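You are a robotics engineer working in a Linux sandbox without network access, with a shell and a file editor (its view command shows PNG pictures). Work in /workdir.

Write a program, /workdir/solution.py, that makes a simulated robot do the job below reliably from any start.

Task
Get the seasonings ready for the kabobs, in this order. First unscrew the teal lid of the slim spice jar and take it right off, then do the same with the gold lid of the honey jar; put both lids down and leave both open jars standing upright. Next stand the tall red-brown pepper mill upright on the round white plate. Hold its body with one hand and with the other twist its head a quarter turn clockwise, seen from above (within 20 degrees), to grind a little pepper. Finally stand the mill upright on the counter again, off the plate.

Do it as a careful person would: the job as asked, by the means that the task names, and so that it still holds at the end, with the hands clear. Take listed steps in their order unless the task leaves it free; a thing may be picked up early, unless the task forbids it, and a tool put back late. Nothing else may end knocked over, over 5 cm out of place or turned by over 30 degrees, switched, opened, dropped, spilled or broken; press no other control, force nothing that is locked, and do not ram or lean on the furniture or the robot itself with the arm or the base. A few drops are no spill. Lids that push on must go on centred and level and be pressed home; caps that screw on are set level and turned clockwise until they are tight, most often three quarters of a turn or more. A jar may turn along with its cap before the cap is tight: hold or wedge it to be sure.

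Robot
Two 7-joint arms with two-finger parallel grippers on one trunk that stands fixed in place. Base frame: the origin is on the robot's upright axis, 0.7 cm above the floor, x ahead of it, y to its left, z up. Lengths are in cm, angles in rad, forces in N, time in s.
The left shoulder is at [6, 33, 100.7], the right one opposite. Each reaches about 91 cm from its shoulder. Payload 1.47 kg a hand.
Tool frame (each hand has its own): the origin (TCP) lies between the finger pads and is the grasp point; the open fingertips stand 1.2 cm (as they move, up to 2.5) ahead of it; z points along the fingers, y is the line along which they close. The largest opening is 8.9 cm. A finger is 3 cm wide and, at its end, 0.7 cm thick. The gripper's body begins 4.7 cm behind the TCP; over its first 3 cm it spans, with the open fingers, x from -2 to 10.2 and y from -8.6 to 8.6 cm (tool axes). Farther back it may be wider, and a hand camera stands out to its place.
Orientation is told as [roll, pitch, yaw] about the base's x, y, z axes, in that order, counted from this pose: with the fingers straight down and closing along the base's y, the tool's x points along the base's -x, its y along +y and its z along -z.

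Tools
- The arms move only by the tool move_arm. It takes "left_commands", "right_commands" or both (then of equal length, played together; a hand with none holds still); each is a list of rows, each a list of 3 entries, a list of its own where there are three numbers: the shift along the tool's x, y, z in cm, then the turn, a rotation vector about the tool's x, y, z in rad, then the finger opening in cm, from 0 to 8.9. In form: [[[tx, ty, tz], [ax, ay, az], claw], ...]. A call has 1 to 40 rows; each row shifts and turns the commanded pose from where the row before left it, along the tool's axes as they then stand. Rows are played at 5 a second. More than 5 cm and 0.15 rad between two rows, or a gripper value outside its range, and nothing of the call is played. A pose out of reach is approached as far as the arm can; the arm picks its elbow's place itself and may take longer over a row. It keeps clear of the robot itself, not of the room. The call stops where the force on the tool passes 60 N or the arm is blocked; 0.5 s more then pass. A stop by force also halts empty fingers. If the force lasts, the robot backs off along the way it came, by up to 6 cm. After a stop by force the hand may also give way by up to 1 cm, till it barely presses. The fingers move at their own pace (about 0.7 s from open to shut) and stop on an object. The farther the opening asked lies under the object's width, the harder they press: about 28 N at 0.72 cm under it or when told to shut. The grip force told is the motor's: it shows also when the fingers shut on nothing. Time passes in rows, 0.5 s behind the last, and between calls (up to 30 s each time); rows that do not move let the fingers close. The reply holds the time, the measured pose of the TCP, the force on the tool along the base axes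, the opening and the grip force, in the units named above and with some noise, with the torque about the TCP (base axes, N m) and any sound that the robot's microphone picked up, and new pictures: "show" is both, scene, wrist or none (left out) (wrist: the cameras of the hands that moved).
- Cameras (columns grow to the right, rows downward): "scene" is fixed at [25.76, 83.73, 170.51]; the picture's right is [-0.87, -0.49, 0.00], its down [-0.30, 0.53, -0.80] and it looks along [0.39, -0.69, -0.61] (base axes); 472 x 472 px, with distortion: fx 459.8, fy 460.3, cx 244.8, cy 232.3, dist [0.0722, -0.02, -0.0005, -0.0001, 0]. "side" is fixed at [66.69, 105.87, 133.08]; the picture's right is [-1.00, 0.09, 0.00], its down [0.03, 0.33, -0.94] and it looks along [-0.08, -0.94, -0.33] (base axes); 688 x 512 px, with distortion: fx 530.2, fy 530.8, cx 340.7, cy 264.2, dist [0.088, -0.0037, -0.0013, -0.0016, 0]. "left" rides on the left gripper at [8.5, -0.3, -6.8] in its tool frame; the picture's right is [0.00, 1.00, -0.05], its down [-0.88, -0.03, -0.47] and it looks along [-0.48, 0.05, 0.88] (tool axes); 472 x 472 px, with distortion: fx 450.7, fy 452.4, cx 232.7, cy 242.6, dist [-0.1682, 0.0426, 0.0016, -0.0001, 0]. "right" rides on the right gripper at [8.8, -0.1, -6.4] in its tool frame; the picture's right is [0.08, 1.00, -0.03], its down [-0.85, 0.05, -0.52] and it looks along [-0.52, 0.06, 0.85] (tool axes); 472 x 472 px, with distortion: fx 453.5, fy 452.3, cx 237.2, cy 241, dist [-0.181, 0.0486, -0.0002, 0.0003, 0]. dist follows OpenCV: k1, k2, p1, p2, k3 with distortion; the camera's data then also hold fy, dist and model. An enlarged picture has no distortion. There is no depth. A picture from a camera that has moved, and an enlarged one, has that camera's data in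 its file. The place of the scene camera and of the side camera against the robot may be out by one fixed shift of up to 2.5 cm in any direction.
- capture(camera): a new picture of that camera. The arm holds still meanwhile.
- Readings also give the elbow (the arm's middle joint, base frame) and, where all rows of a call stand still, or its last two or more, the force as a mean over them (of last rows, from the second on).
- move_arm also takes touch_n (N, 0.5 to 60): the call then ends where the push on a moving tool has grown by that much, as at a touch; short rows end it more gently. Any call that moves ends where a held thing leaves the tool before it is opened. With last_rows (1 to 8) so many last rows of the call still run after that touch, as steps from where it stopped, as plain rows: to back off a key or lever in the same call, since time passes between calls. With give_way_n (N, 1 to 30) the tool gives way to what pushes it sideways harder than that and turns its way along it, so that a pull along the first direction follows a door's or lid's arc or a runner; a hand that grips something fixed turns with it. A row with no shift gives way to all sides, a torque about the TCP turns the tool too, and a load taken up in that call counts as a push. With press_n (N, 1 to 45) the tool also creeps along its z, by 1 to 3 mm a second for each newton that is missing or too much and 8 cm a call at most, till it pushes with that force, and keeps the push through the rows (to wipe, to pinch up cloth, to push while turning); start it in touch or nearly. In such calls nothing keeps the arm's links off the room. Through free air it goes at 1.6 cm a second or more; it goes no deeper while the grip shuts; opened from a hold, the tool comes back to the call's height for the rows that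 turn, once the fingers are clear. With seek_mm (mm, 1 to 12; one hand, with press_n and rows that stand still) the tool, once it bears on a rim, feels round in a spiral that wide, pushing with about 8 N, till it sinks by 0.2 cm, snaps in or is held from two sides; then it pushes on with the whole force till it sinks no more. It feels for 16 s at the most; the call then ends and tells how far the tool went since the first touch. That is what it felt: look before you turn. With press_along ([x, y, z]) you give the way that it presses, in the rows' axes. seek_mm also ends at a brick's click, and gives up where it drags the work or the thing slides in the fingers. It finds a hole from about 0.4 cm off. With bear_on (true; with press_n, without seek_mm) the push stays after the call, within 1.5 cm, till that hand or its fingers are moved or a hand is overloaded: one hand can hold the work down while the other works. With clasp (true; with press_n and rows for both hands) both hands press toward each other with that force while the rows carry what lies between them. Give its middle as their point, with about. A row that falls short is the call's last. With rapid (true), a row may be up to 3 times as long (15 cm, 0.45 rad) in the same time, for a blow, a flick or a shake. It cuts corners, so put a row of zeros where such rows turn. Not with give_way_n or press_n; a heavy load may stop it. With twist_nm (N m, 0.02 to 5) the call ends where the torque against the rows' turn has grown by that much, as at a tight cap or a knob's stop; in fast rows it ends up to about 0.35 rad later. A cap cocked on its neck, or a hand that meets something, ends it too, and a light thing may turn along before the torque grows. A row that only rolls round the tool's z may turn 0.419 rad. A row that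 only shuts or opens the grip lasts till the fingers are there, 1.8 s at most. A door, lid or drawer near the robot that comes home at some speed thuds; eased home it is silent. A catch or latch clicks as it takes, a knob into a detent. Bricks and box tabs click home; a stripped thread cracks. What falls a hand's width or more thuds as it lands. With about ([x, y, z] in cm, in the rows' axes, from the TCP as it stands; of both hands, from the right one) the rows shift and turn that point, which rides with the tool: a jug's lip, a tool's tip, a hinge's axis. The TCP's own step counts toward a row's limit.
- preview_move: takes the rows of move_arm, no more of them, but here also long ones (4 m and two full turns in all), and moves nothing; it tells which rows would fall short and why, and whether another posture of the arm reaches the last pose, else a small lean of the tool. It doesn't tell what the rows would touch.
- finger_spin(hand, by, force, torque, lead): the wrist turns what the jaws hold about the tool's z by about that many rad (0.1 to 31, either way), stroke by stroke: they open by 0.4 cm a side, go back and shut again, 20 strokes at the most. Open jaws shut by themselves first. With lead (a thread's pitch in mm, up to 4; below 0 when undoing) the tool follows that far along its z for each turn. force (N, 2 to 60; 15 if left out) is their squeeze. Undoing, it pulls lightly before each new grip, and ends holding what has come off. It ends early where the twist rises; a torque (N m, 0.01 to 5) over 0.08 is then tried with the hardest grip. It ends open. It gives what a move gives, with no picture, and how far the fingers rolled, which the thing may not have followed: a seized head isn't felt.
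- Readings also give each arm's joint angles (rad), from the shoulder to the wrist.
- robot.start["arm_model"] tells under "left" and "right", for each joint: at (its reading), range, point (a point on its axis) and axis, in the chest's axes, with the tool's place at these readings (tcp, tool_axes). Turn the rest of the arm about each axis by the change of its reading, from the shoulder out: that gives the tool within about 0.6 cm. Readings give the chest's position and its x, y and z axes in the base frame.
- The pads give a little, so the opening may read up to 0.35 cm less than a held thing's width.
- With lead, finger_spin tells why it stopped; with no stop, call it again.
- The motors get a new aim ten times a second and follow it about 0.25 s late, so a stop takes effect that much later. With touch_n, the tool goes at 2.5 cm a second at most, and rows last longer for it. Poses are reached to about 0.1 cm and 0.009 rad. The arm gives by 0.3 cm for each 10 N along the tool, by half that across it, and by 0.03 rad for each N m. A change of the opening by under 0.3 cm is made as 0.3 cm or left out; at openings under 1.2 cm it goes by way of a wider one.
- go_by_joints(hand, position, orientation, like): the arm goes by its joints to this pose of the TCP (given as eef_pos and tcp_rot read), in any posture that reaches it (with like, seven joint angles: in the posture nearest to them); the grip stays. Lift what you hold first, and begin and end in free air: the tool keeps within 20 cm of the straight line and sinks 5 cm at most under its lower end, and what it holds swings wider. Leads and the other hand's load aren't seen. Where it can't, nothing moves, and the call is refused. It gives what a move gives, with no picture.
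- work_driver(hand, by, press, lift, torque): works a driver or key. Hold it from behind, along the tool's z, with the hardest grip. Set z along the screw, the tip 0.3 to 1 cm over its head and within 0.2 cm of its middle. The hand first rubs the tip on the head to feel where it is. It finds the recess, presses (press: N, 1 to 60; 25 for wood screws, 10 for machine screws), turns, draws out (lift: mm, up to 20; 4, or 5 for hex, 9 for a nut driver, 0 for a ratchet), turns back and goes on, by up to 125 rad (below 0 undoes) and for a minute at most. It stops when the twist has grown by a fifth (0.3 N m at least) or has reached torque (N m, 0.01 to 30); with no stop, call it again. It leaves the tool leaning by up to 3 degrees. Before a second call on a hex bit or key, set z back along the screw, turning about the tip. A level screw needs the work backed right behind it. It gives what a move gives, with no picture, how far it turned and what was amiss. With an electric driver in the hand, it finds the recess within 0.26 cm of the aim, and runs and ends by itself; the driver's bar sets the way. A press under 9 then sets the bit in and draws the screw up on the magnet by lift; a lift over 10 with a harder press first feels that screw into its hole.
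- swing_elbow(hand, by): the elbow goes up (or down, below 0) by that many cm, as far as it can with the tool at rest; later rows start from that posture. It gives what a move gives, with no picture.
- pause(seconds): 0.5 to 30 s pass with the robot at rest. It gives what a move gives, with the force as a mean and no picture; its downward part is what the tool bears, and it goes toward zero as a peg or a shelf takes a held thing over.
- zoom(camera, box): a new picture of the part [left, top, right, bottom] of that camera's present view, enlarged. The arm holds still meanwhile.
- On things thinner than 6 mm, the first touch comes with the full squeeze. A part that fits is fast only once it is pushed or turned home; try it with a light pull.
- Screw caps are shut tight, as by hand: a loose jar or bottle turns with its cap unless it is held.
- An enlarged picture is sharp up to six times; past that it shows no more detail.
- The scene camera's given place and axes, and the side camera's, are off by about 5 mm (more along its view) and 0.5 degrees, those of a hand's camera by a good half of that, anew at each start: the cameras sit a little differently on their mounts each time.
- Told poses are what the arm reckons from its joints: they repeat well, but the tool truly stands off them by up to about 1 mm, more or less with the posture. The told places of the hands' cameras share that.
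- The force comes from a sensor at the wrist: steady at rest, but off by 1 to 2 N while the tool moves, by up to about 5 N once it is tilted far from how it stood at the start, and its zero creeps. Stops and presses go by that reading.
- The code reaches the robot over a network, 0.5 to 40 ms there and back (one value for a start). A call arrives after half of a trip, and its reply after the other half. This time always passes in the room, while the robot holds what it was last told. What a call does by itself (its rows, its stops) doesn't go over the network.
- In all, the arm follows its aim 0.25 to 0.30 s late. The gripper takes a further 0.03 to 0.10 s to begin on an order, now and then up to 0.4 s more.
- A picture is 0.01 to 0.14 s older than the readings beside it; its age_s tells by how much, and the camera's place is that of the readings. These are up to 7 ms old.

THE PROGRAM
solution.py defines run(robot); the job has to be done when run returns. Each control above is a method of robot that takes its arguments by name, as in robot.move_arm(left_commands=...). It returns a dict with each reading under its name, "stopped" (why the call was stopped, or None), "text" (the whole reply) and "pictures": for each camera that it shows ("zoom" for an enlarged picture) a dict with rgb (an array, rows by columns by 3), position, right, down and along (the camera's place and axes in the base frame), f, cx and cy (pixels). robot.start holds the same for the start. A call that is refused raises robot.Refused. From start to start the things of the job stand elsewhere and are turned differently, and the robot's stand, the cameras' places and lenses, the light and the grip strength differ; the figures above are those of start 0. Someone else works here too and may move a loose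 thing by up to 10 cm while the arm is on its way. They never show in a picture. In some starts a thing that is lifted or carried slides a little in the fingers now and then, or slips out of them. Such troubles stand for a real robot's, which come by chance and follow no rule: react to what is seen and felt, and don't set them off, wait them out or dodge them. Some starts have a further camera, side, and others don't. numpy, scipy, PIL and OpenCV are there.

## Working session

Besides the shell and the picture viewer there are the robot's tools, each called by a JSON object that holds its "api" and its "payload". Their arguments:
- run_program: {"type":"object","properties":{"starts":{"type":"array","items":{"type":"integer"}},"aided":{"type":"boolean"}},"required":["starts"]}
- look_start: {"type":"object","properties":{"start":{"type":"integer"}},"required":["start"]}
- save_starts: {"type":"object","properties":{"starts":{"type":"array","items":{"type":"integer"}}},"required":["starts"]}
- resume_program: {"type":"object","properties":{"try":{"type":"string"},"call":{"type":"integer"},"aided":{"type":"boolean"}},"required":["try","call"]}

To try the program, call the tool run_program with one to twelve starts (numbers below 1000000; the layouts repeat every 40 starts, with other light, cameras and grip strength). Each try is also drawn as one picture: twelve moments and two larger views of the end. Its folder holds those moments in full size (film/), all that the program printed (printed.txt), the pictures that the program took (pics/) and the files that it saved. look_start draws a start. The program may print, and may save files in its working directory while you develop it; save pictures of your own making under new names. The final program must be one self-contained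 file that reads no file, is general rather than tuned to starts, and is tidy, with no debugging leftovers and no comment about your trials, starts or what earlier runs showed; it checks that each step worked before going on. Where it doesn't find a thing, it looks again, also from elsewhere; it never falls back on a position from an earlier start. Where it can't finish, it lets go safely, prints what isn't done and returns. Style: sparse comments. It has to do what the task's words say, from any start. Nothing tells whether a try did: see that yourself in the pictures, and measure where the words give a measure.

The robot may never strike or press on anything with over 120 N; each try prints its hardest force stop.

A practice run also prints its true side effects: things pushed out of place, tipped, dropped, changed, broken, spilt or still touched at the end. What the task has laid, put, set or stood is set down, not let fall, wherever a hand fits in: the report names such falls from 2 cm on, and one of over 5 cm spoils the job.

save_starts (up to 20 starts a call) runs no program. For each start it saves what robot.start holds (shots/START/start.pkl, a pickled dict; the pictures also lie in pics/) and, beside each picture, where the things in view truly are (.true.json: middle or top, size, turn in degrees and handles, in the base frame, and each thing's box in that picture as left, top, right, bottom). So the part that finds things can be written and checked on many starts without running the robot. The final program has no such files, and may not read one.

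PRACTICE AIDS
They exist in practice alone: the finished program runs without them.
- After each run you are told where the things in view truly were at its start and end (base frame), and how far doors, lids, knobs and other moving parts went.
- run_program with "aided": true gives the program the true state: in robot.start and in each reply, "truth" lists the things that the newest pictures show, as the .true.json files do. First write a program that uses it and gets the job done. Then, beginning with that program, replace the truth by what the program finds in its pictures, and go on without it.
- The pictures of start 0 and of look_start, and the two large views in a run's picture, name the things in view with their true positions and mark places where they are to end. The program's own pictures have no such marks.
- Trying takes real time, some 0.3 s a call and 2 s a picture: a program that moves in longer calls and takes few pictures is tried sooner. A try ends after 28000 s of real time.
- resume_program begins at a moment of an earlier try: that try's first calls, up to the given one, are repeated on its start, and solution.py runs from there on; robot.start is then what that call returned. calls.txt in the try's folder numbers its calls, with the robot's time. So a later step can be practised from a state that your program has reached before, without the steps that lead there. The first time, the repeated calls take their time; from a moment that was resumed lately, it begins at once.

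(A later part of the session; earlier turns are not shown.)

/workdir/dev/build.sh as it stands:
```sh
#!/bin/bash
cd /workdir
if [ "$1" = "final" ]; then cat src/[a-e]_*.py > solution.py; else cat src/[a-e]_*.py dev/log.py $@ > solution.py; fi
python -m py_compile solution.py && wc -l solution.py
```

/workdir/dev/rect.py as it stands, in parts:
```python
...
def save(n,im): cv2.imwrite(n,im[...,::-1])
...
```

View /workdir/pics/a.png

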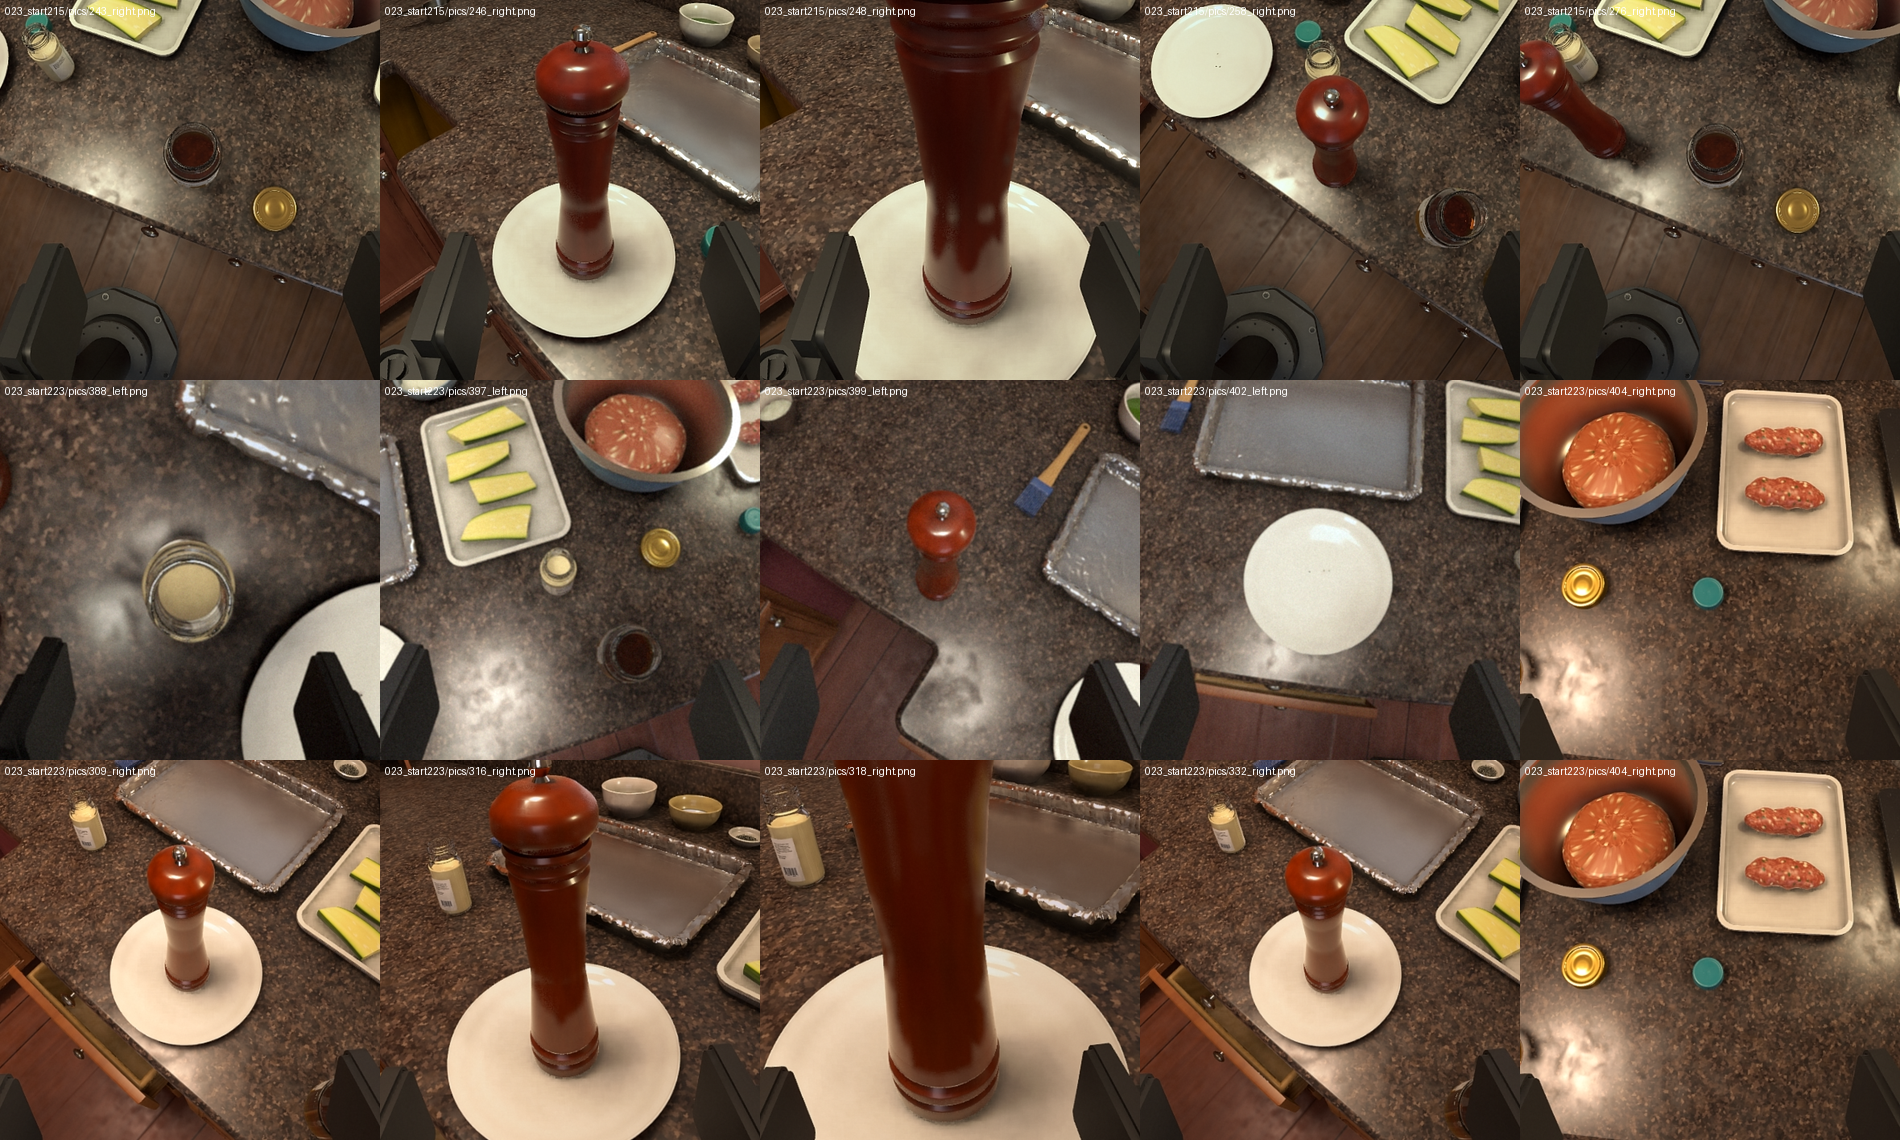

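{"api": "run_program", "payload": {"starts": [1001,1003,1006,1007,1012,1013,1014,1016,1020,1021]}}

```text
start 1001: the program ran to its end; ended at 452 s after 249 calls; force stops 0; side effects: none; picture: runs/024_start1001/film.png
truly, at the start (base frame, cm): spice jar middle [59.5, 24.5, 96.5], turned -29.0 degrees; honey jar middle [56.5, 6.4, 96.3], turned -72.0 degrees; pepper mill middle [59.7, -21.6, 101.3], turned 94.0 degrees; side plate middle [57.7, 42.1, 92.4], turned -82.0 degrees; head of the pepper mill middle [59.7, -21.6, 112.6], turned to -0.0 degrees (shut 0.0, open 360.0); long counter top [86.8, 8.3, 91.5], turned 6.0 degrees; lid middle [56.5, 6.4, 100.7], turned -72.0 degrees; lid middle [59.5, 24.5, 100.9], turned -29.0 degrees
truly, at the end (base frame, cm): spice jar middle [59.6, 24.6, 96.5], turned -17.0 degrees; honey jar middle [59.1, 4.3, 96.3], turned -75.0 degrees; pepper mill middle [61.4, 59.0, 101.3], turned 164.0 degrees; side plate middle [57.9, 42.1, 92.4], turned -82.0 degrees; head of the pepper mill middle [61.4, 59.0, 112.6], turned to 89.4 degrees (shut 0.0, open 360.0); long counter top [86.8, 8.3, 91.5], turned 6.0 degrees
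truly, parts that move: head of the pepper mill turns from 0 (shut) to 360 (open) degrees: -0 at the start, -0.1 to 89.4 on the way, 89.4 at the end; kitchen scale tare button slides from 0 (shut) to 2 (open) mm: -0 at the start, -0 to -0 on the way, -0 at the end; baking drawer slides from 0 (shut) to 360 (open) mm: 0 at the start, 0 to 0 on the way, 0 at the end; cutlery drawer slides from 0 (shut) to 360 (open) mm: 0 at the start, 0 to 0 on the way, 0 at the end; pantry drawer slides from 0 (shut) to 360 (open) mm: 0 at the start, 0 to 0 on the way, 0 at the end; foil drawer slides from 0 (shut) to 360 (open) mm: 71.9 at the start, 71.9 to 71.9 on the way, 71.9 at the end
Done.

start 1003: the program ran to its end; ended at 494 s after 279 calls; force stops 0; side effects: none; picture: runs/024_start1003/film.png
truly, at the start (base frame, cm): spice jar middle [79.7, 20.8, 95.9], turned -31.0 degrees; honey jar middle [60.9, 12.6, 95.7], turned 145.0 degrees; pepper mill middle [74.6, -29.2, 100.7], turned -104.0 degrees; side plate middle [64.8, 49.4, 91.8], turned 76.0 degrees; head of the pepper mill middle [74.6, -29.2, 112.0], turned to -0.0 degrees (shut 0.0, open 360.0); long counter top [89.8, -5.0, 90.9], turned -4.0 degrees; lid middle [60.9, 12.6, 100.2], turned 145.0 degrees
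truly, at the end (base frame, cm): spice jar middle [79.7, 20.8, 95.9], turned -17.0 degrees; honey jar middle [61.0, 12.5, 95.7], turned 144.0 degrees; pepper mill middle [72.2, 9.0, 100.7], turned -76.0 degrees; side plate middle [65.3, 47.0, 91.8], turned 74.0 degrees; head of the pepper mill middle [72.2, 9.0, 112.0], turned to 89.1 degrees (shut 0.0, open 360.0); long counter top [89.8, -5.0, 90.9], turned -4.0 degrees
truly, parts that move: head of the pepper mill turns from 0 (shut) to 360 (open) degrees: -0 at the start, -0.3 to 89.1 on the way, 89.1 at the end; kitchen scale tare button slides from 0 (shut) to 2 (open) mm: -0 at the start, -0 to -0 on the way, -0 at the end; cutlery drawer slides from 0 (shut) to 360 (open) mm: 0 at the start, 0 to 0 on the way, 0 at the end; baking drawer slides from 0 (shut) to 360 (open) mm: 0 at the start, 0 to 0 on the way, 0 at the end; pantry drawer slides from 0 (shut) to 360 (open) mm: 0 at the start, 0 to 0 on the way, 0 at the end; foil drawer slides from 0 (shut) to 360 (open) mm: 40.1 at the start, 40.1 to 40.1 on the way, 40.1 at the end
Done.

start 1006: the program ran to its end; ended at 521 s after 276 calls; force stops 0; side effects: none; picture: runs/024_start1006/film.png
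truly, at the start (base frame, cm): spice jar middle [54.5, 25.6, 95.8], turned -70.0 degrees; honey jar middle [66.9, 3.3, 95.6], turned -126.0 degrees; pepper mill middle [57.9, -17.6, 100.7], turned -88.0 degrees; side plate middle [53.2, 56.1, 91.8], turned -43.0 degrees; head of the pepper mill middle [57.9, -17.6, 112.0], turned to -0.0 degrees (shut 0.0, open 360.0); long counter top [85.0, 2.2, 90.9], turned 6.0 degrees; lid middle [54.5, 25.6, 100.3], turned -70.0 degrees; lid middle [66.9, 3.3, 100.1], turned -126.0 degrees
truly, at the end (base frame, cm): spice jar middle [54.4, 25.6, 95.8], turned -64.0 degrees; honey jar middle [66.9, 3.2, 95.6], turned -123.0 degrees; pepper mill middle [73.0, 81.8, 100.7], turned -9.0 degrees; side plate middle [53.4, 54.9, 91.8], turned -43.0 degrees; head of the pepper mill middle [73.0, 81.8, 112.0], turned to 87.6 degrees (shut 0.0, open 360.0); long counter top [85.0, 2.2, 90.9], turned 6.0 degrees; lid middle [63.8, 73.0, 91.5], turned -166.0 degrees
truly, parts that move: head of the pepper mill turns from 0 (shut) to 360 (open) degrees: -0 at the start, -0 to 87.6 on the way, 87.6 at the end; kitchen scale tare button slides from 0 (shut) to 2 (open) mm: -0 at the start, -0 to -0 on the way, -0 at the end; baking drawer slides from 0 (shut) to 360 (open) mm: 0 at the start, 0 to 0 on the way, 0 at the end; cutlery drawer slides from 0 (shut) to 360 (open) mm: 31 at the start, 31 to 31 on the way, 31 at the end; foil drawer slides from 0 (shut) to 360 (open) mm: 66 at the start, 66 to 66 on the way, 66 at the end; pantry drawer slides from 0 (shut) to 360 (open) mm: 0 at the start, 0 to 0 on the way, 0 at the end
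Done.

start 1007: the program ran to its end; ended at 550 s after 300 calls; force stops 0; side effects: none; picture: runs/024_start1007/film.png
truly, at the start (base frame, cm): spice jar middle [65.1, 16.8, 95.9], turned -8.0 degrees; honey jar middle [68.3, 5.1, 95.7], turned 107.0 degrees; pepper mill middle [69.9, -7.1, 100.7], turned 14.0 degrees; side plate middle [60.8, 42.9, 91.8], turned 140.0 degrees; head of the pepper mill middle [69.9, -7.1, 112.0], turned to -0.0 degrees (shut 0.0, open 360.0); long counter top [86.5, 4.5, 90.9], turned 3.0 degrees; lid middle [65.1, 16.8, 100.3], turned -8.0 degrees; lid middle [68.3, 5.1, 100.1], turned 107.0 degrees
truly, at the end (base frame, cm): spice jar middle [65.1, 16.9, 95.9], turned 4.0 degrees; honey jar middle [68.4, 5.0, 95.7], turned 108.0 degrees; pepper mill middle [62.1, -9.4, 100.7], turned 3.0 degrees; side plate middle [61.0, 43.2, 91.8], turned 141.0 degrees; head of the pepper mill middle [62.1, -9.3, 112.0], turned to 89.6 degrees (shut 0.0, open 360.0); long counter top [86.5, 4.5, 90.9], turned 3.0 degrees; lid middle [65.2, 62.8, 91.6], turned 48.0 degrees
truly, parts that move: head of the pepper mill turns from 0 (shut) to 360 (open) degrees: -0 at the start, -0 to 89.6 on the way, 89.6 at the end; kitchen scale tare button slides from 0 (shut) to 2 (open) mm: -0 at the start, -0 to -0 on the way, -0 at the end; baking drawer slides from 0 (shut) to 360 (open) mm: 0 at the start, 0 to 0 on the way, 0 at the end; cutlery drawer slides from 0 (shut) to 360 (open) mm: 33.4 at the start, 33.4 to 33.4 on the way, 33.4 at the end; pantry drawer slides from 0 (shut) to 360 (open) mm: 0 at the start, 0 to 0 on the way, 0 at the end; foil drawer slides from 0 (shut) to 360 (open) mm: 70.7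 at the start, 70.7 to 70.7 on the way, 70.7 at the end
Setback: the right hand fell short of its aim
Setback: the right hand fell short of its aim
Done.

start 1012: the program ran to its end; ended at 478 s after 263 calls; force stops 0; side effects: none; picture: runs/024_start1012/film.png
truly, at the start (base frame, cm): spice jar middle [59.6, 5.2, 95.9], turned 32.0 degrees; honey jar middle [65.7, -1.3, 95.7], turned 158.0 degrees; pepper mill middle [71.0, -25.8, 100.7], turned -94.0 degrees; side plate middle [70.3, 26.9, 91.8], turned -110.0 degrees; head of the pepper mill middle [71.0, -25.8, 112.0], turned to 0.0 degrees (shut 0.0, open 360.0); long counter top [87.9, -15.3, 90.9], turned -6.0 degrees; lid middle [59.6, 5.2, 100.3], turned 32.0 degrees; lid middle [65.7, -1.3, 100.1], turned 158.0 degrees
truly, at the end (base frame, cm): spice jar middle [59.4, 5.2, 95.9], turned 44.0 degrees; honey jar middle [65.7, -1.3, 95.7], turned 155.0 degrees; pepper mill middle [70.5, 44.4, 100.7], turned -40.0 degrees; side plate middle [68.7, 24.6, 91.8], turned -110.0 degrees; head of the pepper mill middle [70.5, 44.4, 112.0], turned to 89.9 degrees (shut 0.0, open 360.0); long counter top [87.9, -15.3, 90.9], turned -6.0 degrees; lid middle [63.3, -39.4, 91.8], turned -35.0 degrees
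truly, parts that move: head of the pepper mill turns from 0 (shut) to 360 (open) degrees: 0 at the start, 0 to 89.9 on the way, 89.9 at the end; kitchen scale tare button slides from 0 (shut) to 2 (open) mm: -0 at the start, -0 to -0 on the way, -0 at the end; baking drawer slides from 0 (shut) to 360 (open) mm: 0 at the start, 0 to 0 on the way, 0 at the end; cutlery drawer slides from 0 (shut) to 360 (open) mm: 0 at the start, 0 to 0 on the way, 0 at the end; pantry drawer slides from 0 (shut) to 360 (open) mm: 0 at the start, 0 to 0 on the way, 0 at the end
Done.

start 1013: the program ran to its end; ended at 384 s after 214 calls; force stops 0; side effects: none; picture: runs/024_start1013/film.png
truly, at the start (base frame, cm): spice jar middle [69.2, 10.0, 96.0], turned 61.0 degrees; honey jar middle [62.9, -16.9, 95.8], turned 59.0 degrees; pepper mill middle [74.2, -27.2, 100.9], turned 117.0 degrees; side plate middle [60.7, 26.3, 92.0], turned -114.0 degrees; head of the pepper mill middle [74.2, -27.2, 112.2], turned to -0.0 degrees (shut 0.0, open 360.0); long counter top [89.3, -11.3, 91.0], turned 5.0 degrees; lid middle [69.2, 10.0, 100.5], turned 61.0 degrees
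truly, at the end (base frame, cm): spice jar middle [69.2, 10.1, 96.0], turned 61.0 degrees; honey jar middle [62.9, -16.9, 95.8], turned 60.0 degrees; pepper mill middle [68.0, 46.6, 100.9], turned 174.0 degrees; side plate middle [60.9, 26.4, 92.0], turned -114.0 degrees; head of the pepper mill middle [68.0, 46.6, 112.2], turned to 85.6 degrees (shut 0.0, open 360.0); long counter top [89.3, -11.3, 91.0], turned 5.0 degrees
truly, parts that move: head of the pepper mill turns from 0 (shut) to 360 (open) degrees: -0 at the start, -0 to 85.6 on the way, 85.6 at the end; kitchen scale tare button slides from 0 (shut) to 2 (open) mm: -0 at the start, -0 to -0 on the way, -0 at the end; baking drawer slides from 0 (shut) to 360 (open) mm: 0 at the start, 0 to 0 on the way, 0 at the end; cutlery drawer slides from 0 (shut) to 360 (open) mm: 35.9 at the start, 35.9 to 35.9 on the way, 35.9 at the end
Done.

start 1014: the program ran to its end; ended at 490 s after 290 calls; force stops 0; side effects: none; picture: runs/024_start1014/film.png
truly, at the start (base frame, cm): spice jar middle [76.6, 10.8, 95.9], turned -82.0 degrees; honey jar middle [67.1, 1.0, 95.7], turned 45.0 degrees; pepper mill middle [61.8, -39.3, 100.7], turned 133.0 degrees; side plate middle [58.8, 47.6, 91.8], turned -158.0 degrees; head of the pepper mill middle [61.8, -39.3, 112.0], turned to -0.0 degrees (shut 0.0, open 360.0); long counter top [89.6, -4.5, 90.9], turned 3.0 degrees; lid middle [67.1, 1.0, 100.1], turned 45.0 degrees
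truly, at the end (base frame, cm): spice jar middle [76.4, 10.8, 95.9], turned -70.0 degrees; honey jar middle [67.2, 0.9, 95.7], turned 46.0 degrees; pepper mill middle [71.3, 59.9, 100.7], turned -148.0 degrees; side plate middle [62.9, 45.9, 91.8], turned -158.0 degrees; head of the pepper mill middle [71.3, 59.9, 112.0], turned to 89.3 degrees (shut 0.0, open 360.0); long counter top [89.6, -4.5, 90.9], turned 3.0 degrees
truly, parts that move: head of the pepper mill turns from 0 (shut) to 360 (open) degrees: -0 at the start, -0 to 89.3 on the way, 89.3 at the end; kitchen scale tare button slides from 0 (shut) to 2 (open) mm: -0 at the start, -0 to -0 on the way, -0 at the end; cutlery drawer slides from 0 (shut) to 360 (open) mm: 0 at the start, 0 to 0 on the way, 0 at the end; baking drawer slides from 0 (shut) to 360 (open) mm: 0 at the start, 0 to 0 on the way, 0 at the end; pantry drawer slides from 0 (shut) to 360 (open) mm: 0 at the start, 0 to 0 on the way, 0 at the end; foil drawer slides from 0 (shut) to 360 (open) mm: 59.4 at the start, 59.4 to 59.4 on the way, 59.4 at the end
Setback: the plate is not where it was
Done.

start 1016: the program ran to its end; ended at 492 s after 271 calls; force stops 0; side effects: none; picture: runs/024_start1016/film.png
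truly, at the start (base frame, cm): spice jar middle [68.7, 10.6, 95.5], turned -173.0 degrees; honey jar middle [71.4, -4.8, 95.3], turned 108.0 degrees; pepper mill middle [59.1, -12.2, 100.4], turned 55.0 degrees; side plate middle [64.3, 58.4, 91.5], turned -2.0 degrees; head of the pepper mill middle [59.1, -12.2, 111.6], turned to -0.0 degrees (shut 0.0, open 360.0); long counter top [87.0, 1.1, 90.5], turned 2.0 degrees; lid middle [71.4, -4.8, 99.8], turned 108.0 degrees; lid middle [68.7, 10.6, 100.0], turned -173.0 degrees
truly, at the end (base frame, cm): spice jar middle [66.2, 10.3, 95.5], turned -174.0 degrees; honey jar middle [71.5, -4.8, 95.3], turned 106.0 degrees; pepper mill middle [60.4, 0.3, 100.4], turned 66.0 degrees; side plate middle [64.7, 57.2, 91.5], turned -2.0 degrees; head of the pepper mill middle [60.4, 0.3, 111.6], turned to 90.2 degrees (shut 0.0, open 360.0); long counter top [87.0, 1.1, 90.5], turned 2.0 degrees
truly, parts that move: head of the pepper mill turns from 0 (shut) to 360 (open) degrees: -0 at the start, -0 to 90.2 on the way, 90.2 at the end; kitchen scale tare button slides from 0 (shut) to 2 (open) mm: -0 at the start, -0 to -0 on the way, -0 at the end; baking drawer slides from 0 (shut) to 360 (open) mm: 0 at the start, 0 to 0 on the way, 0 at the end; cutlery drawer slides from 0 (shut) to 360 (open) mm: 0 at the start, 0 to 0 on the way, 0 at the end; pantry drawer slides from 0 (shut) to 360 (open) mm: 0 at the start, 0 to 0 on the way, 0 at the end; foil drawer slides from 0 (shut) to 360 (open) mm: 0 at the start, 0 to 0 on the way, 0 at the end
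Done.

start 1020: the program ran to its end; ended at 514 s after 299 calls; force stops 0; side effects: spice jar tipped; spice jar was pushed out of place; picture: runs/024_start1020/film.png
truly, at the start (base frame, cm): spice jar middle [58.7, 7.1, 95.9], turned 93.0 degrees; honey jar middle [67.6, -3.6, 95.7], turned -113.0 degrees; pepper mill middle [66.0, -35.0, 100.7], turned -122.0 degrees; side plate middle [68.7, 42.4, 91.9], turned -105.0 degrees; head of the pepper mill middle [66.0, -35.0, 112.0], turned to -0.0 degrees (shut 0.0, open 360.0); long counter top [88.3, -1.9, 90.9], turned -2.0 degrees; lid middle [58.7, 7.1, 100.3], turned 93.0 degrees; lid middle [67.6, -3.6, 100.1], turned -113.0 degrees
truly, at the end (base frame, cm): spice jar middle [64.8, -19.7, 93.0], turned -11.0 degrees; honey jar middle [63.0, -7.3, 95.7], turned -118.0 degrees; pepper mill middle [66.0, -35.0, 100.7], turned -122.0 degrees; side plate middle [68.7, 42.4, 91.9], turned -105.0 degrees; head of the pepper mill middle [66.0, -35.0, 112.0], turned to -0.0 degrees (shut 0.0, open 360.0); long counter top [88.3, -1.9, 90.9], turned -2.0 degrees
truly, parts that move: head of the pepper mill turns from 0 (shut) to 360 (open) degrees: -0 at the start, -0 to -0 on the way, -0 at the end; kitchen scale tare button slides from 0 (shut) to 2 (open) mm: -0 at the start, -0 to -0 on the way, -0 at the end; baking drawer slides from 0 (shut) to 360 (open) mm: 0 at the start, 0 to 0 on the way, 0 at the end; pantry drawer slides from 0 (shut) to 360 (open) mm: 0 at the start, 0 to 0 on the way, 0 at the end
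Setback: the fingers closed to 0.0 cm, which is not the spice jar
Setback: the fingers closed to 0.0 cm, which is not the spice jar
Setback: the fingers closed to 0.0 cm, which is not the spice jar
Setback: the fingers closed to 0.0 cm, which is not the spice jar
Setback: the fingers closed to 0.0 cm, which is not the spice jar
Setback: the fingers closed to 0.0 cm, which is not the spice jar
Setback: the fingers closed to 0.0 cm, which is not the spice jar
Setback: the fingers closed to 0.0 cm, which is not the spice jar
Setback: the fingers closed to 0.0 cm, which is not the spice jar
Setback: the fingers closed to 0.0 cm, which is not the spice jar
Setback: the spice jar is not where it was
Setback: the spice jar is not where it was
Setback: the fingers closed to 0.0 cm, which is not the spice jar
Cannot go on: no way was found to go on
Not done: the pepper is not ground; the spice jar is not back in its place; the honey jar is not back in its place

start 1021: the program ran to its end; ended at 454 s after 252 calls; force stops 0; side effects: none; picture: runs/024_start1021/film.png
truly, at the start (base frame, cm): spice jar middle [73.1, 19.2, 96.1], turned 113.0 degrees; honey jar middle [62.8, 1.5, 95.9], turned -24.0 degrees; pepper mill middle [58.9, -26.1, 100.9], turned 177.0 degrees; side plate middle [57.5, 53.1, 92.0], turned -85.0 degrees; head of the pepper mill middle [58.9, -26.1, 112.2], turned to -0.0 degrees (shut 0.0, open 360.0); long counter top [87.7, -0.7, 91.1], turned 3.0 degrees; lid middle [62.8, 1.5, 100.3], turned -24.0 degrees
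truly, at the end (base frame, cm): spice jar middle [72.9, 19.1, 96.1], turned 121.0 degrees; honey jar middle [60.8, 3.4, 95.9], turned -24.0 degrees; pepper mill middle [69.5, 67.7, 100.9], turned -105.0 degrees; side plate middle [57.8, 53.3, 92.0], turned -85.0 degrees; head of the pepper mill middle [69.5, 67.7, 112.2], turned to 89.2 degrees (shut 0.0, open 360.0); long counter top [87.7, -0.7, 91.1], turned 3.0 degrees
truly, parts that move: head of the pepper mill turns from 0 (shut) to 360 (open) degrees: -0 at the start, -0 to 89.2 on the way, 89.2 at the end; kitchen scale tare button slides from 0 (shut) to 2 (open) mm: -0 at the start, -0 to -0 on the way, -0 at the end; baking drawer slides from 0 (shut) to 360 (open) mm: 0 at the start, 0 to 0 on the way, 0 at the end; cutlery drawer slides from 0 (shut) to 360 (open) mm: 0 at the start, 0 to 0 on the way, 0 at the end; pantry drawer slides from 0 (shut) to 360 (open) mm: 0 at the start, 0 to 0 on the way, 0 at the end; foil drawer slides from 0 (shut) to 360 (open) mm: 0 at the start, 0 to 0 on the way, 0 at the end
Done.
```

View /workdir/runs/024_start1020/film.png

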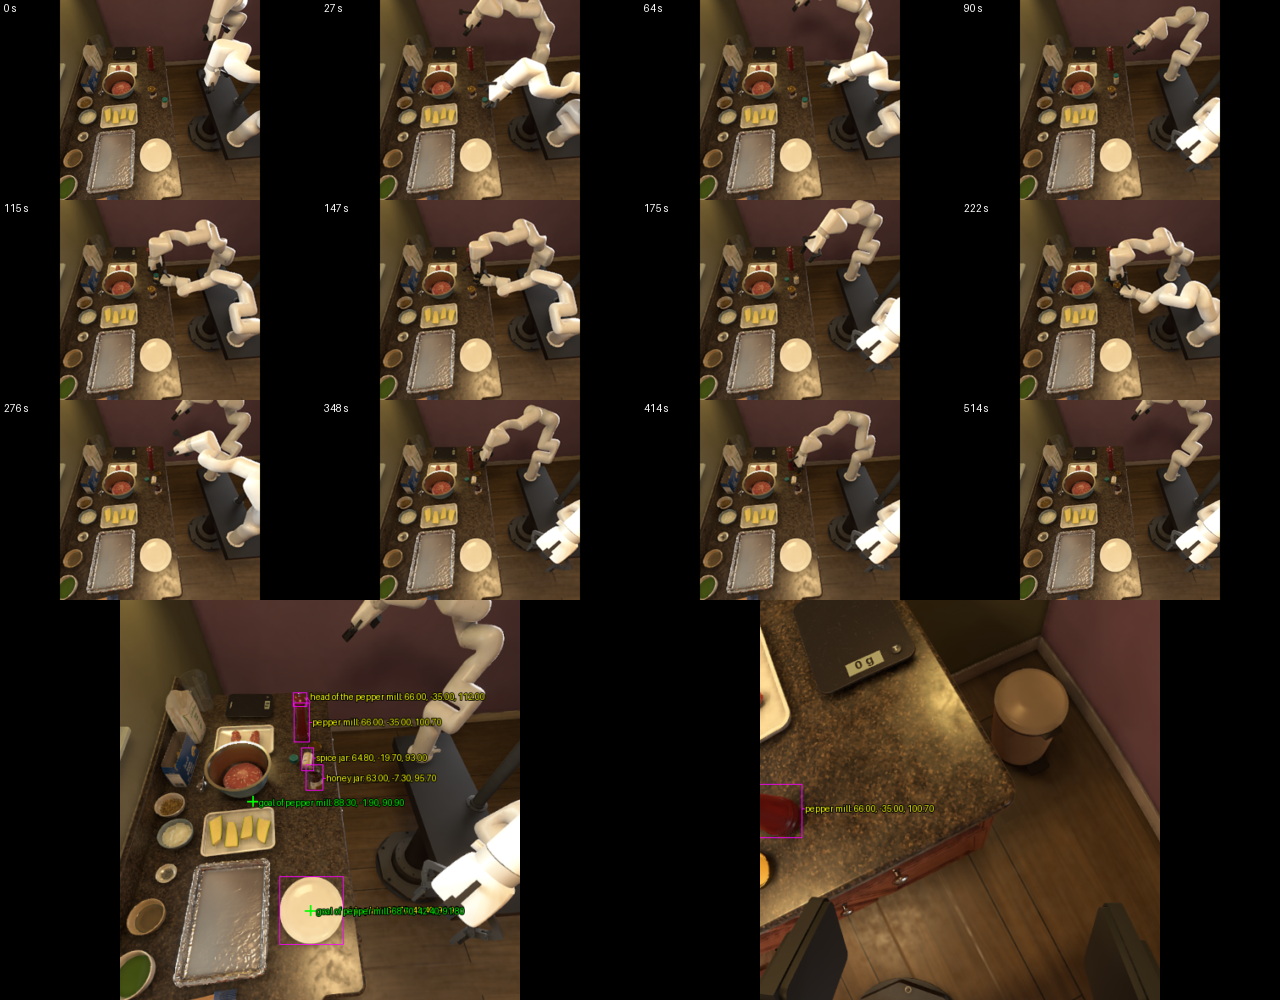

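```bash
cd /workdir && head -c 1500 runs/024_start1020/calls.txt; echo; wc runs/024_start1020/calls.txt; ls runs/024_start1020/pics/*.png | xargs -n1 basename | tr '\n' ' '; cat dev/log.py dev/keep.py
```

```text
1 0.8 s move_arm
2 4.2 s go_by_joints
3 5.4 s move_arm
4 9.0 s go_by_joints
5 12.5 s move_arm
6 12.5 s capture
7 14.5 s move_arm
8 14.5 s capture
9 16.5 s move_arm
10 16.5 s capture
11 20.1 s move_arm
12 20.1 s capture
13 22.1 s move_arm
14 22.1 s capture
15 24.9 s move_arm
16 24.9 s capture
17 27.4 s move_arm
18 27.4 s capture
19 29.4 s move_arm
20 29.4 s capture
21 31.3 s move_arm
22 31.4 s capture
23 33.3 s move_arm
24 33.4 s capture
25 35.3 s move_arm
26 35.4 s capture
27 37.7 s move_arm
28 37.7 s capture
29 39.7 s move_arm
30 39.7 s capture
31 41.7 s move_arm
32 41.7 s capture
33 43.7 s move_arm
34 43.7 s capture
35 64.0 s move_arm
36 64.0 s capture
37 66.9 s move_arm
38 66.9 s capture
39 70.1 s move_arm
40 73.5 s move_arm
41 73.5 s capture
42 75.8 s move_arm
43 75.8 s capture
44 78.1 s move_arm
45 79.8 s move_arm
46 80.8 s move_arm
47 83.7 s move_arm
48 85.9 s move_arm
49 86.8 s move_arm
50 90.0 s move_arm
51 91.9 s move_arm
52 91.9 s capture
53 96.4 s move_arm
54 101.7 s move_arm
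55 101.7 s capture
56 104.3 s move_arm
57 104.3 s capture
58 106.5 s move_arm
59 108.2 s move_arm
60 108.2 s capture
61 112.5 s move_arm
62 115.2 s move_arm
63 117.0 s move_arm
64 118.2 s move_arm
65 120.9 s move_arm
66 121.8 s move_arm
67 123.4 s move_arm
68 125.1 s move_arm
69 126.5 s move_arm
70 127.4 s move_arm
71 130.2 s move_arm
72 131.1 s move_arm
73 132.0 s move_arm
74 133.0 s move_arm
75 134.4 s move_arm
76 135.6 s move_arm
77 138.3 s move_arm
78 139.3 s move_arm
79 140.0 s move_arm
8
 299 1196 6044 runs/024_start1020/calls.txt
000_left.png 000_right.png 000_scene.png 000_side.png 008_right.png 010_right.png 012_right.png 015_left.png 017_left.png 019_right.png 022_right.png 024_right.png 026_right.png 029_right.png 031_left.png 033_left.png 036_left.png 038_left.png 040_left.png 043_left.png 045_right.png 049_right.png 052_right.png 063_right.png 068_left.png 070_left.png 074_left.png 115_left.png 119_right.png 122_left.png 125_left.png 135_left.png 137_right.png 141_left.png 143_left.png 146_left.png 187_left.png 190_right.png 192_right.png 194_right.png 197_right.png 199_right.png 205_right.png 207_right.png 210_right.png 212_right.png 218_right.png 220_right.png 223_right.png 225_right.png 231_right.png 233_right.png 235_right.png 238_right.png 244_right.png 246_right.png 250_left.png 252_left.png 258_right.png 262_left.png 264_left.png 270_right.png 272_right.png 274_right.png 281_right.png 283_right.png 285_right.png 287_right.png 294_right.png 296_right.png 299_left.png 301_left.png 308_right.png 310_right.png 312_right.png 318_right.png 320_right.png 325_right.png 327_right.png 331_right.png 333_right.png 335_right.png 

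# ---- development logging
import time as _time
_R = {}
def _f(v): return '(' + ' '.join('%.1f' % x for x in np.ravel(v)) + ')'
def _f2(v): return '(' + ' '.join('%.2f' % x for x in np.ravel(v)) + ')'
_LOG = open('log.txt', 'w')
def _log(*a):
    print('%6.1f' % _R.get('time', 0), *a, file=_LOG, flush=True)
_print = print
def _say(*a):
    _log('##', *a); _print('%.0f' % _R.get('time', 0), *a)
_call = Arm.call
_T = {}
_N = [0]
def _logged_call(self, control, **kw):
    try:
        r = _call(self, control, **kw)
    except Setback as e:
        _log('REFUSED', control, e); raise
    _N[0] += 1
    _R.update({k: v for k, v in r.items() if k == 'time'})
    for t in (r.get('truth') or []):
        if isinstance(t, dict) and 'name' in t: _T[t['name']] = t
    if control == 'capture':
        _log('#%d' % _N[0], self.name, 'capture')
    else:
        n = len(kw.get(self.name + '_commands', []))
        _log('#%d' % _N[0], self.name[0], control[:4], n, {k: v for k, v in kw.items() if k.endswith('_n') or k.endswith('_nm')} or '', _f2(self.pose), 'gap %.2f' % self.read('finger_gap'),
             'F', _f(self.read('wrist_force')), 'T', _f2(self.read('torque')), 'q', _f(self.read('joint angles')), r.get('stopped') or '',
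             " ".join(l[:160] for l in r["text"].split("\n") if "sound" in l.lower() or "heard" in l.lower() or "out of reach" in l))
    return r
Arm.call = _logged_call
_NAMES = {'spice jar': 'spice jar', 'honey jar': 'honey jar', 'pepper mill': 'pepper mill', 'plate': 'side plate'}
_locate = Job.locate
def _logged_locate(self, thing, *a, **k):
    ok = _locate(self, thing, *a, **k)
    t = _T.get(_NAMES.get(thing.name))
    _log('   locate', thing.name, ok, _f2(thing.xy) if thing.xy is not None else None, 'ERR ' + _f2(thing.xy - t['centre'][:2]) if t and ok and 'centre' in t else '', 'z %.2f' % self.counter.z)
    return ok
Job.locate = _logged_locate
_fit = Shape.fit
def _logged_fit(self, views, foot):
    r = _fit(self, views, foot)
    if r[0] > 0.2: _log('      fit', self.colour, 'share %.2f' % r[0], _f2(r[1]), 'dz %.2f' % (r[1][2] - foot[2]), 'size %.3f' % r[2])
    return r
Shape.fit = _logged_fit
_next = Job.next_plan
def _logged_next(self):
    t0 = _time.process_time()
    p = _next(self)
    if p is not None and p.details:
        d = p.details
        _log('## plan', p.step, 'c%.0f' % p.cost, d[0].name, d[1].name, 'h%.1f p%d' % (d[2].height, d[2].pitch), d[3], _f(d[0].xy), _f(np.reshape(d[4], (-1, 2))[-1]) if len(d) > 4 else '', 'cpu %.0f' % (_time.process_time() - t0))
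    return p
Job.next_plan = _logged_next

def print(*a, **k):
    if 'file' in k: _print(*a, **k)
    else: _say(*a)

import pickle as _pickle
_vinit = View.__init__
def _keep_init(self, picture, hand, tcp, tool, gap):
    _vinit(self, picture, hand, tcp, tool, gap)
    self.raw = dict(picture={**{k: v for k, v in picture.items() if k != 'rgb'}, 'png': cv2.imencode('.png', np.asarray(picture['rgb'], np.uint8))[1]}, hand=hand, tcp=tcp, tool=tool, gap=gap)
View.__init__ = _keep_init
_locate2 = Job.locate
_KEEP = open('looks.pkl', 'wb')
def _keep_locate(self, thing, views, *a, **k):
    prior = thing.xy
    ok = _locate2(self, thing, views, *a, **k)
    t = _T.get(_NAMES.get(thing.name))
    if len(views) == 1 or thing is self.jars[0]:
        _pickle.dump(dict(name=thing.name, lidded=bool(thing.lid), prior=prior, floor=thing.floor, args=a, z=self.counter.z, mounts=dict(self.counter.mounts), inward=self.counter.inward, edge=self.counter.edge,
                          views=[{**v.raw, 'counter_rgb': v.counter_rgb} for v in views], truth=dict(_T), known={x.name: x.xy for x in self.things}, opened=[j.name for j in self.jars if not j.lid], time=_R.get('time'), ok=ok, xy=thing.xy), _KEEP); _KEEP.flush()
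    if _FIX and t and thing.mark[0] is not None and (not ok or length(thing.xy - t['centre'][:2]) > 0.6):
        _say('TRUTH USED', thing.name, ok, _f(thing.xy) if ok else '', _f(t['centre']))
        thing.xy = np.array(t['centre'][:2]); ok = True
    return ok
Job.locate = _keep_locate
_FIX = False
```

```bash
cd /workdir && python - <<'E'
from PIL import Image, ImageDraw
d='runs/024_start1020/'
fs=['pics/119_right','pics/135_left','pics/137_right','pics/141_left','pics/146_left','film/07_222s','pics/187_left','pics/190_right','pics/192_right','pics/194_right','pics/197_right','pics/199_right']
W=460
im=Image.new('RGB',(4*W,3*W))
for k,f in enumerate(fs):
    a=Image.open(d+f+'.png').convert('RGB')
    if 'film' in f:
        w,h=a.size; a=a.crop((int(.38*w),int(.1*h),int(.38*w+.5*h),int(.6*h)))
    a=a.resize((W,W),Image.LANCZOS); ImageDraw.Draw(a).text((5,5),f,fill='white'); im.paste(a,(k%4*W,k//4*W))
im.save('pics/a.png')
E
cp -r src src_v4; dev/build.sh dev/keep.py
```

```text
1591 solution.py
```

View /workdir/pics/a.png

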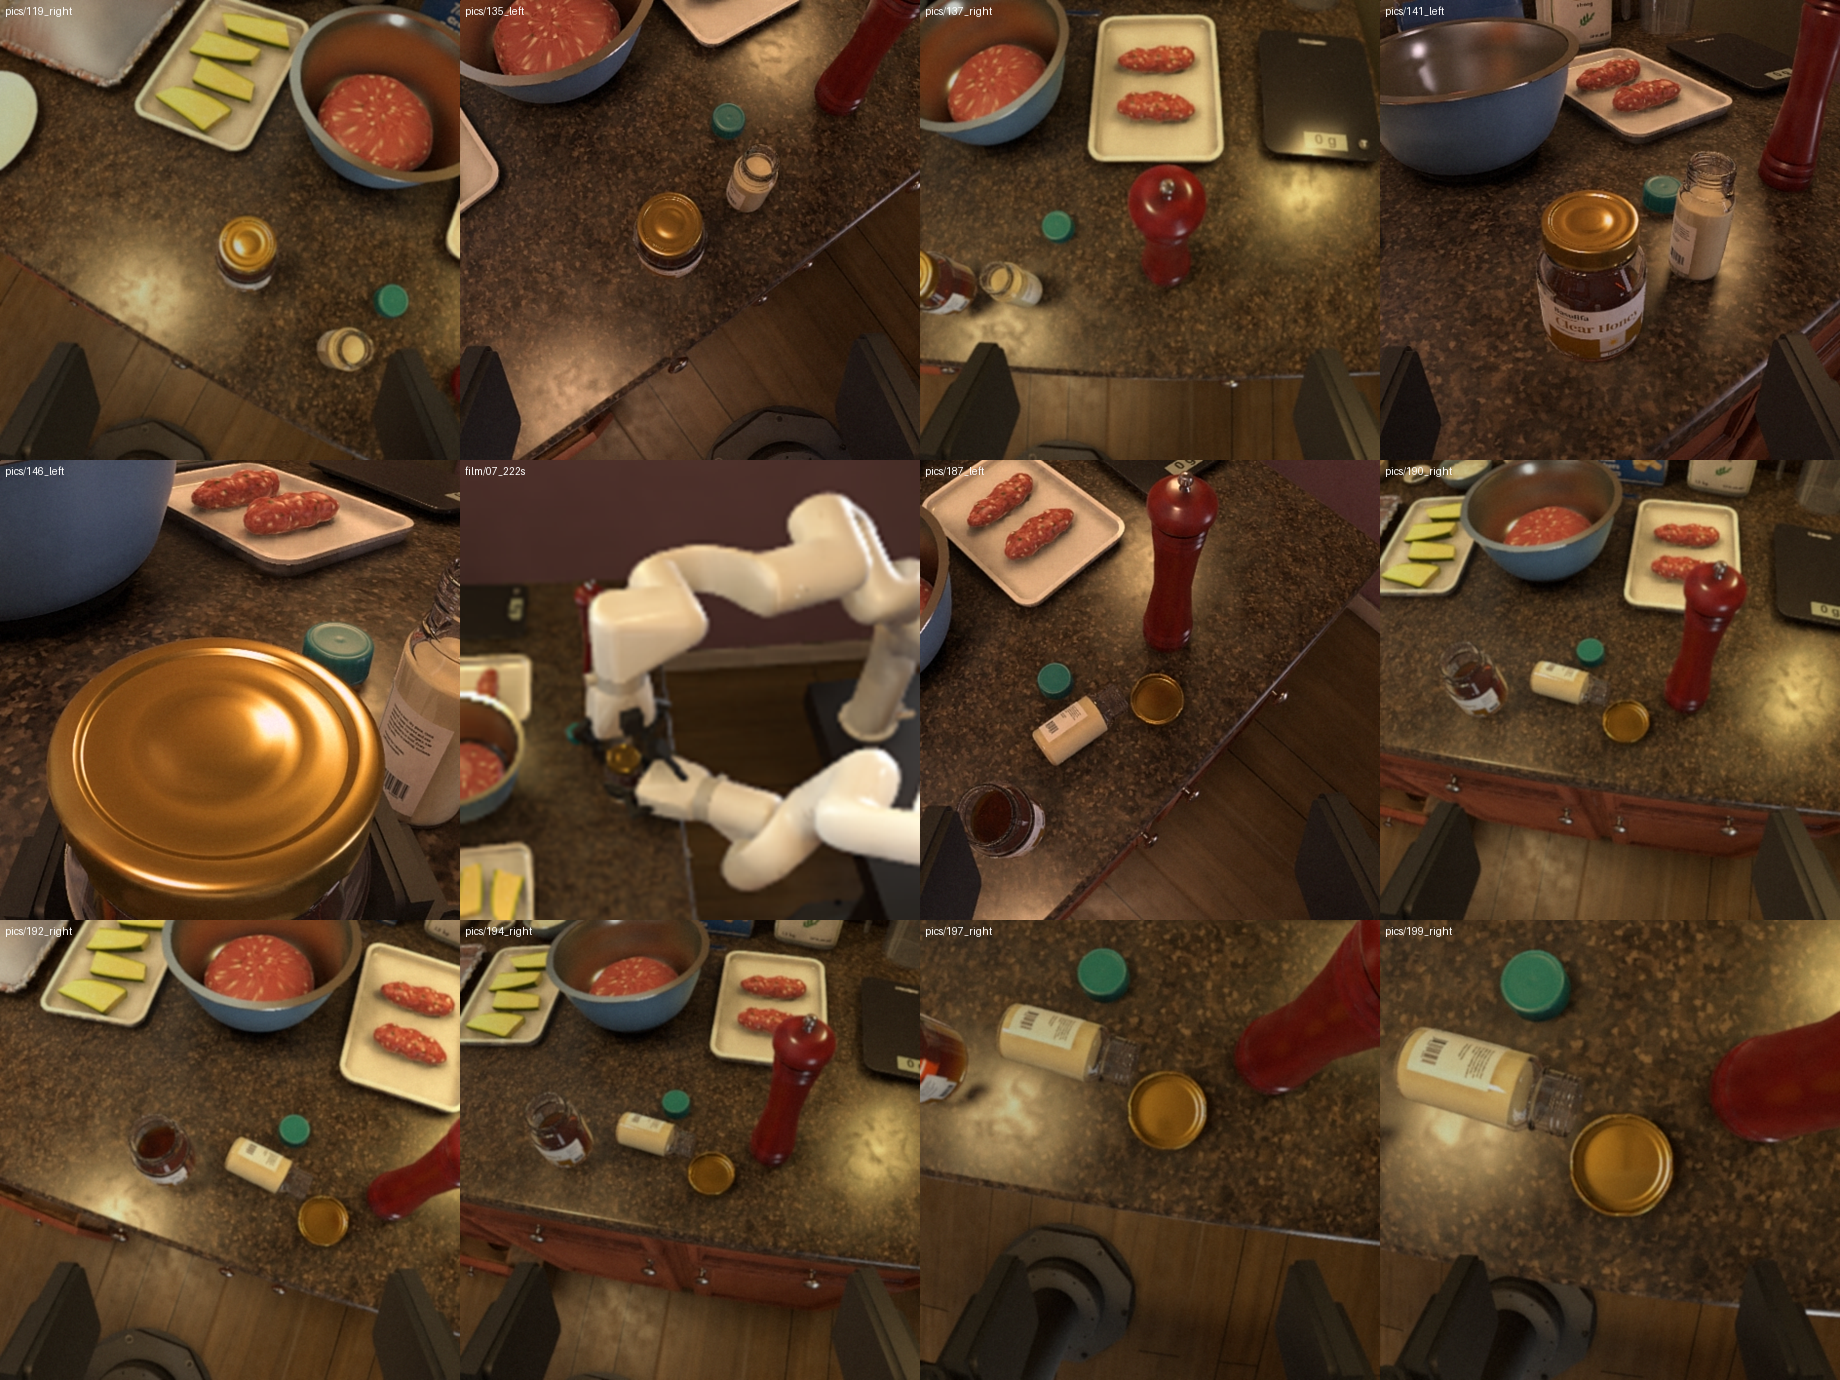

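{"api": "run_program", "payload": {"starts": [1020,1007], "aided": true}}

```text
start 1020: the program ran to its end; ended at 501 s after 274 calls; force stops 0; side effects: none; picture: runs/025_start1020/film.png
truly, at the start (base frame, cm): spice jar middle [58.7, 7.1, 95.9], turned 93.0 degrees; honey jar middle [67.6, -3.6, 95.7], turned -113.0 degrees; pepper mill middle [66.0, -35.0, 100.7], turned -122.0 degrees; side plate middle [68.7, 42.4, 91.9], turned -105.0 degrees; head of the pepper mill middle [66.0, -35.0, 112.0], turned to -0.0 degrees (shut 0.0, open 360.0); long counter top [88.3, -1.9, 90.9], turned -2.0 degrees; lid middle [58.7, 7.1, 100.3], turned 93.0 degrees; lid middle [67.6, -3.6, 100.1], turned -113.0 degrees
truly, at the end (base frame, cm): spice jar middle [58.8, 7.1, 95.9], turned 95.0 degrees; honey jar middle [67.7, -3.7, 95.7], turned -117.0 degrees; pepper mill middle [72.7, 59.0, 100.7], turned -48.0 degrees; side plate middle [68.9, 42.0, 91.9], turned -104.0 degrees; head of the pepper mill middle [72.7, 59.0, 112.0], turned to 89.8 degrees (shut 0.0, open 360.0); long counter top [88.3, -1.9, 90.9], turned -2.0 degrees
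truly, parts that move: head of the pepper mill turns from 0 (shut) to 360 (open) degrees: -0 at the start, -0 to 89.8 on the way, 89.8 at the end; kitchen scale tare button slides from 0 (shut) to 2 (open) mm: -0 at the start, -0 to -0 on the way, -0 at the end; baking drawer slides from 0 (shut) to 360 (open) mm: 0 at the start, 0 to 0 on the way, 0 at the end; pantry drawer slides from 0 (shut) to 360 (open) mm: 0 at the start, 0 to 0 on the way, 0 at the end; cutlery drawer slides from 0 (shut) to 360 (open) mm: 0 at the start, 0 to 0 on the way, 0 at the end; foil drawer slides from 0 (shut) to 360 (open) mm: 0 at the start, 0 to 0 on the way, 0 at the end
501 Done.

start 1007: the program ran to its end; ended at 501 s after 276 calls; force stops 0; side effects: none; picture: runs/025_start1007/film.png
truly, at the start (base frame, cm): spice jar middle [65.1, 16.8, 95.9], turned -8.0 degrees; honey jar middle [68.3, 5.1, 95.7], turned 107.0 degrees; pepper mill middle [69.9, -7.1, 100.7], turned 14.0 degrees; side plate middle [60.8, 42.9, 91.8], turned 140.0 degrees; head of the pepper mill middle [69.9, -7.1, 112.0], turned to -0.0 degrees (shut 0.0, open 360.0); long counter top [86.5, 4.5, 90.9], turned 3.0 degrees; lid middle [65.1, 16.8, 100.3], turned -8.0 degrees; lid middle [68.3, 5.1, 100.1], turned 107.0 degrees
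truly, at the end (base frame, cm): spice jar middle [65.0, 16.9, 95.9], turned 4.0 degrees; honey jar middle [68.5, 5.0, 95.7], turned 109.0 degrees; pepper mill middle [62.5, -8.2, 100.7], turned 11.0 degrees; side plate middle [60.9, 43.0, 91.8], turned 141.0 degrees; head of the pepper mill middle [62.5, -8.2, 112.0], turned to 90.1 degrees (shut 0.0, open 360.0); long counter top [86.5, 4.5, 90.9], turned 3.0 degrees; lid middle [64.4, 63.9, 91.6], turned 50.0 degrees
truly, parts that move: head of the pepper mill turns from 0 (shut) to 360 (open) degrees: -0 at the start, -0 to 90.1 on the way, 90.1 at the end; kitchen scale tare button slides from 0 (shut) to 2 (open) mm: -0 at the start, -0 to -0 on the way, -0 at the end; baking drawer slides from 0 (shut) to 360 (open) mm: 0 at the start, 0 to 0 on the way, 0 at the end; cutlery drawer slides from 0 (shut) to 360 (open) mm: 33.4 at the start, 33.4 to 33.4 on the way, 33.4 at the end; pantry drawer slides from 0 (shut) to 360 (open) mm: 0 at the start, 0 to 0 on the way, 0 at the end; foil drawer slides from 0 (shut) to 360 (open) mm: 70.7 at the start, 70.7 to 70.7 on the way, 70.7 at the end
501 Done.
```

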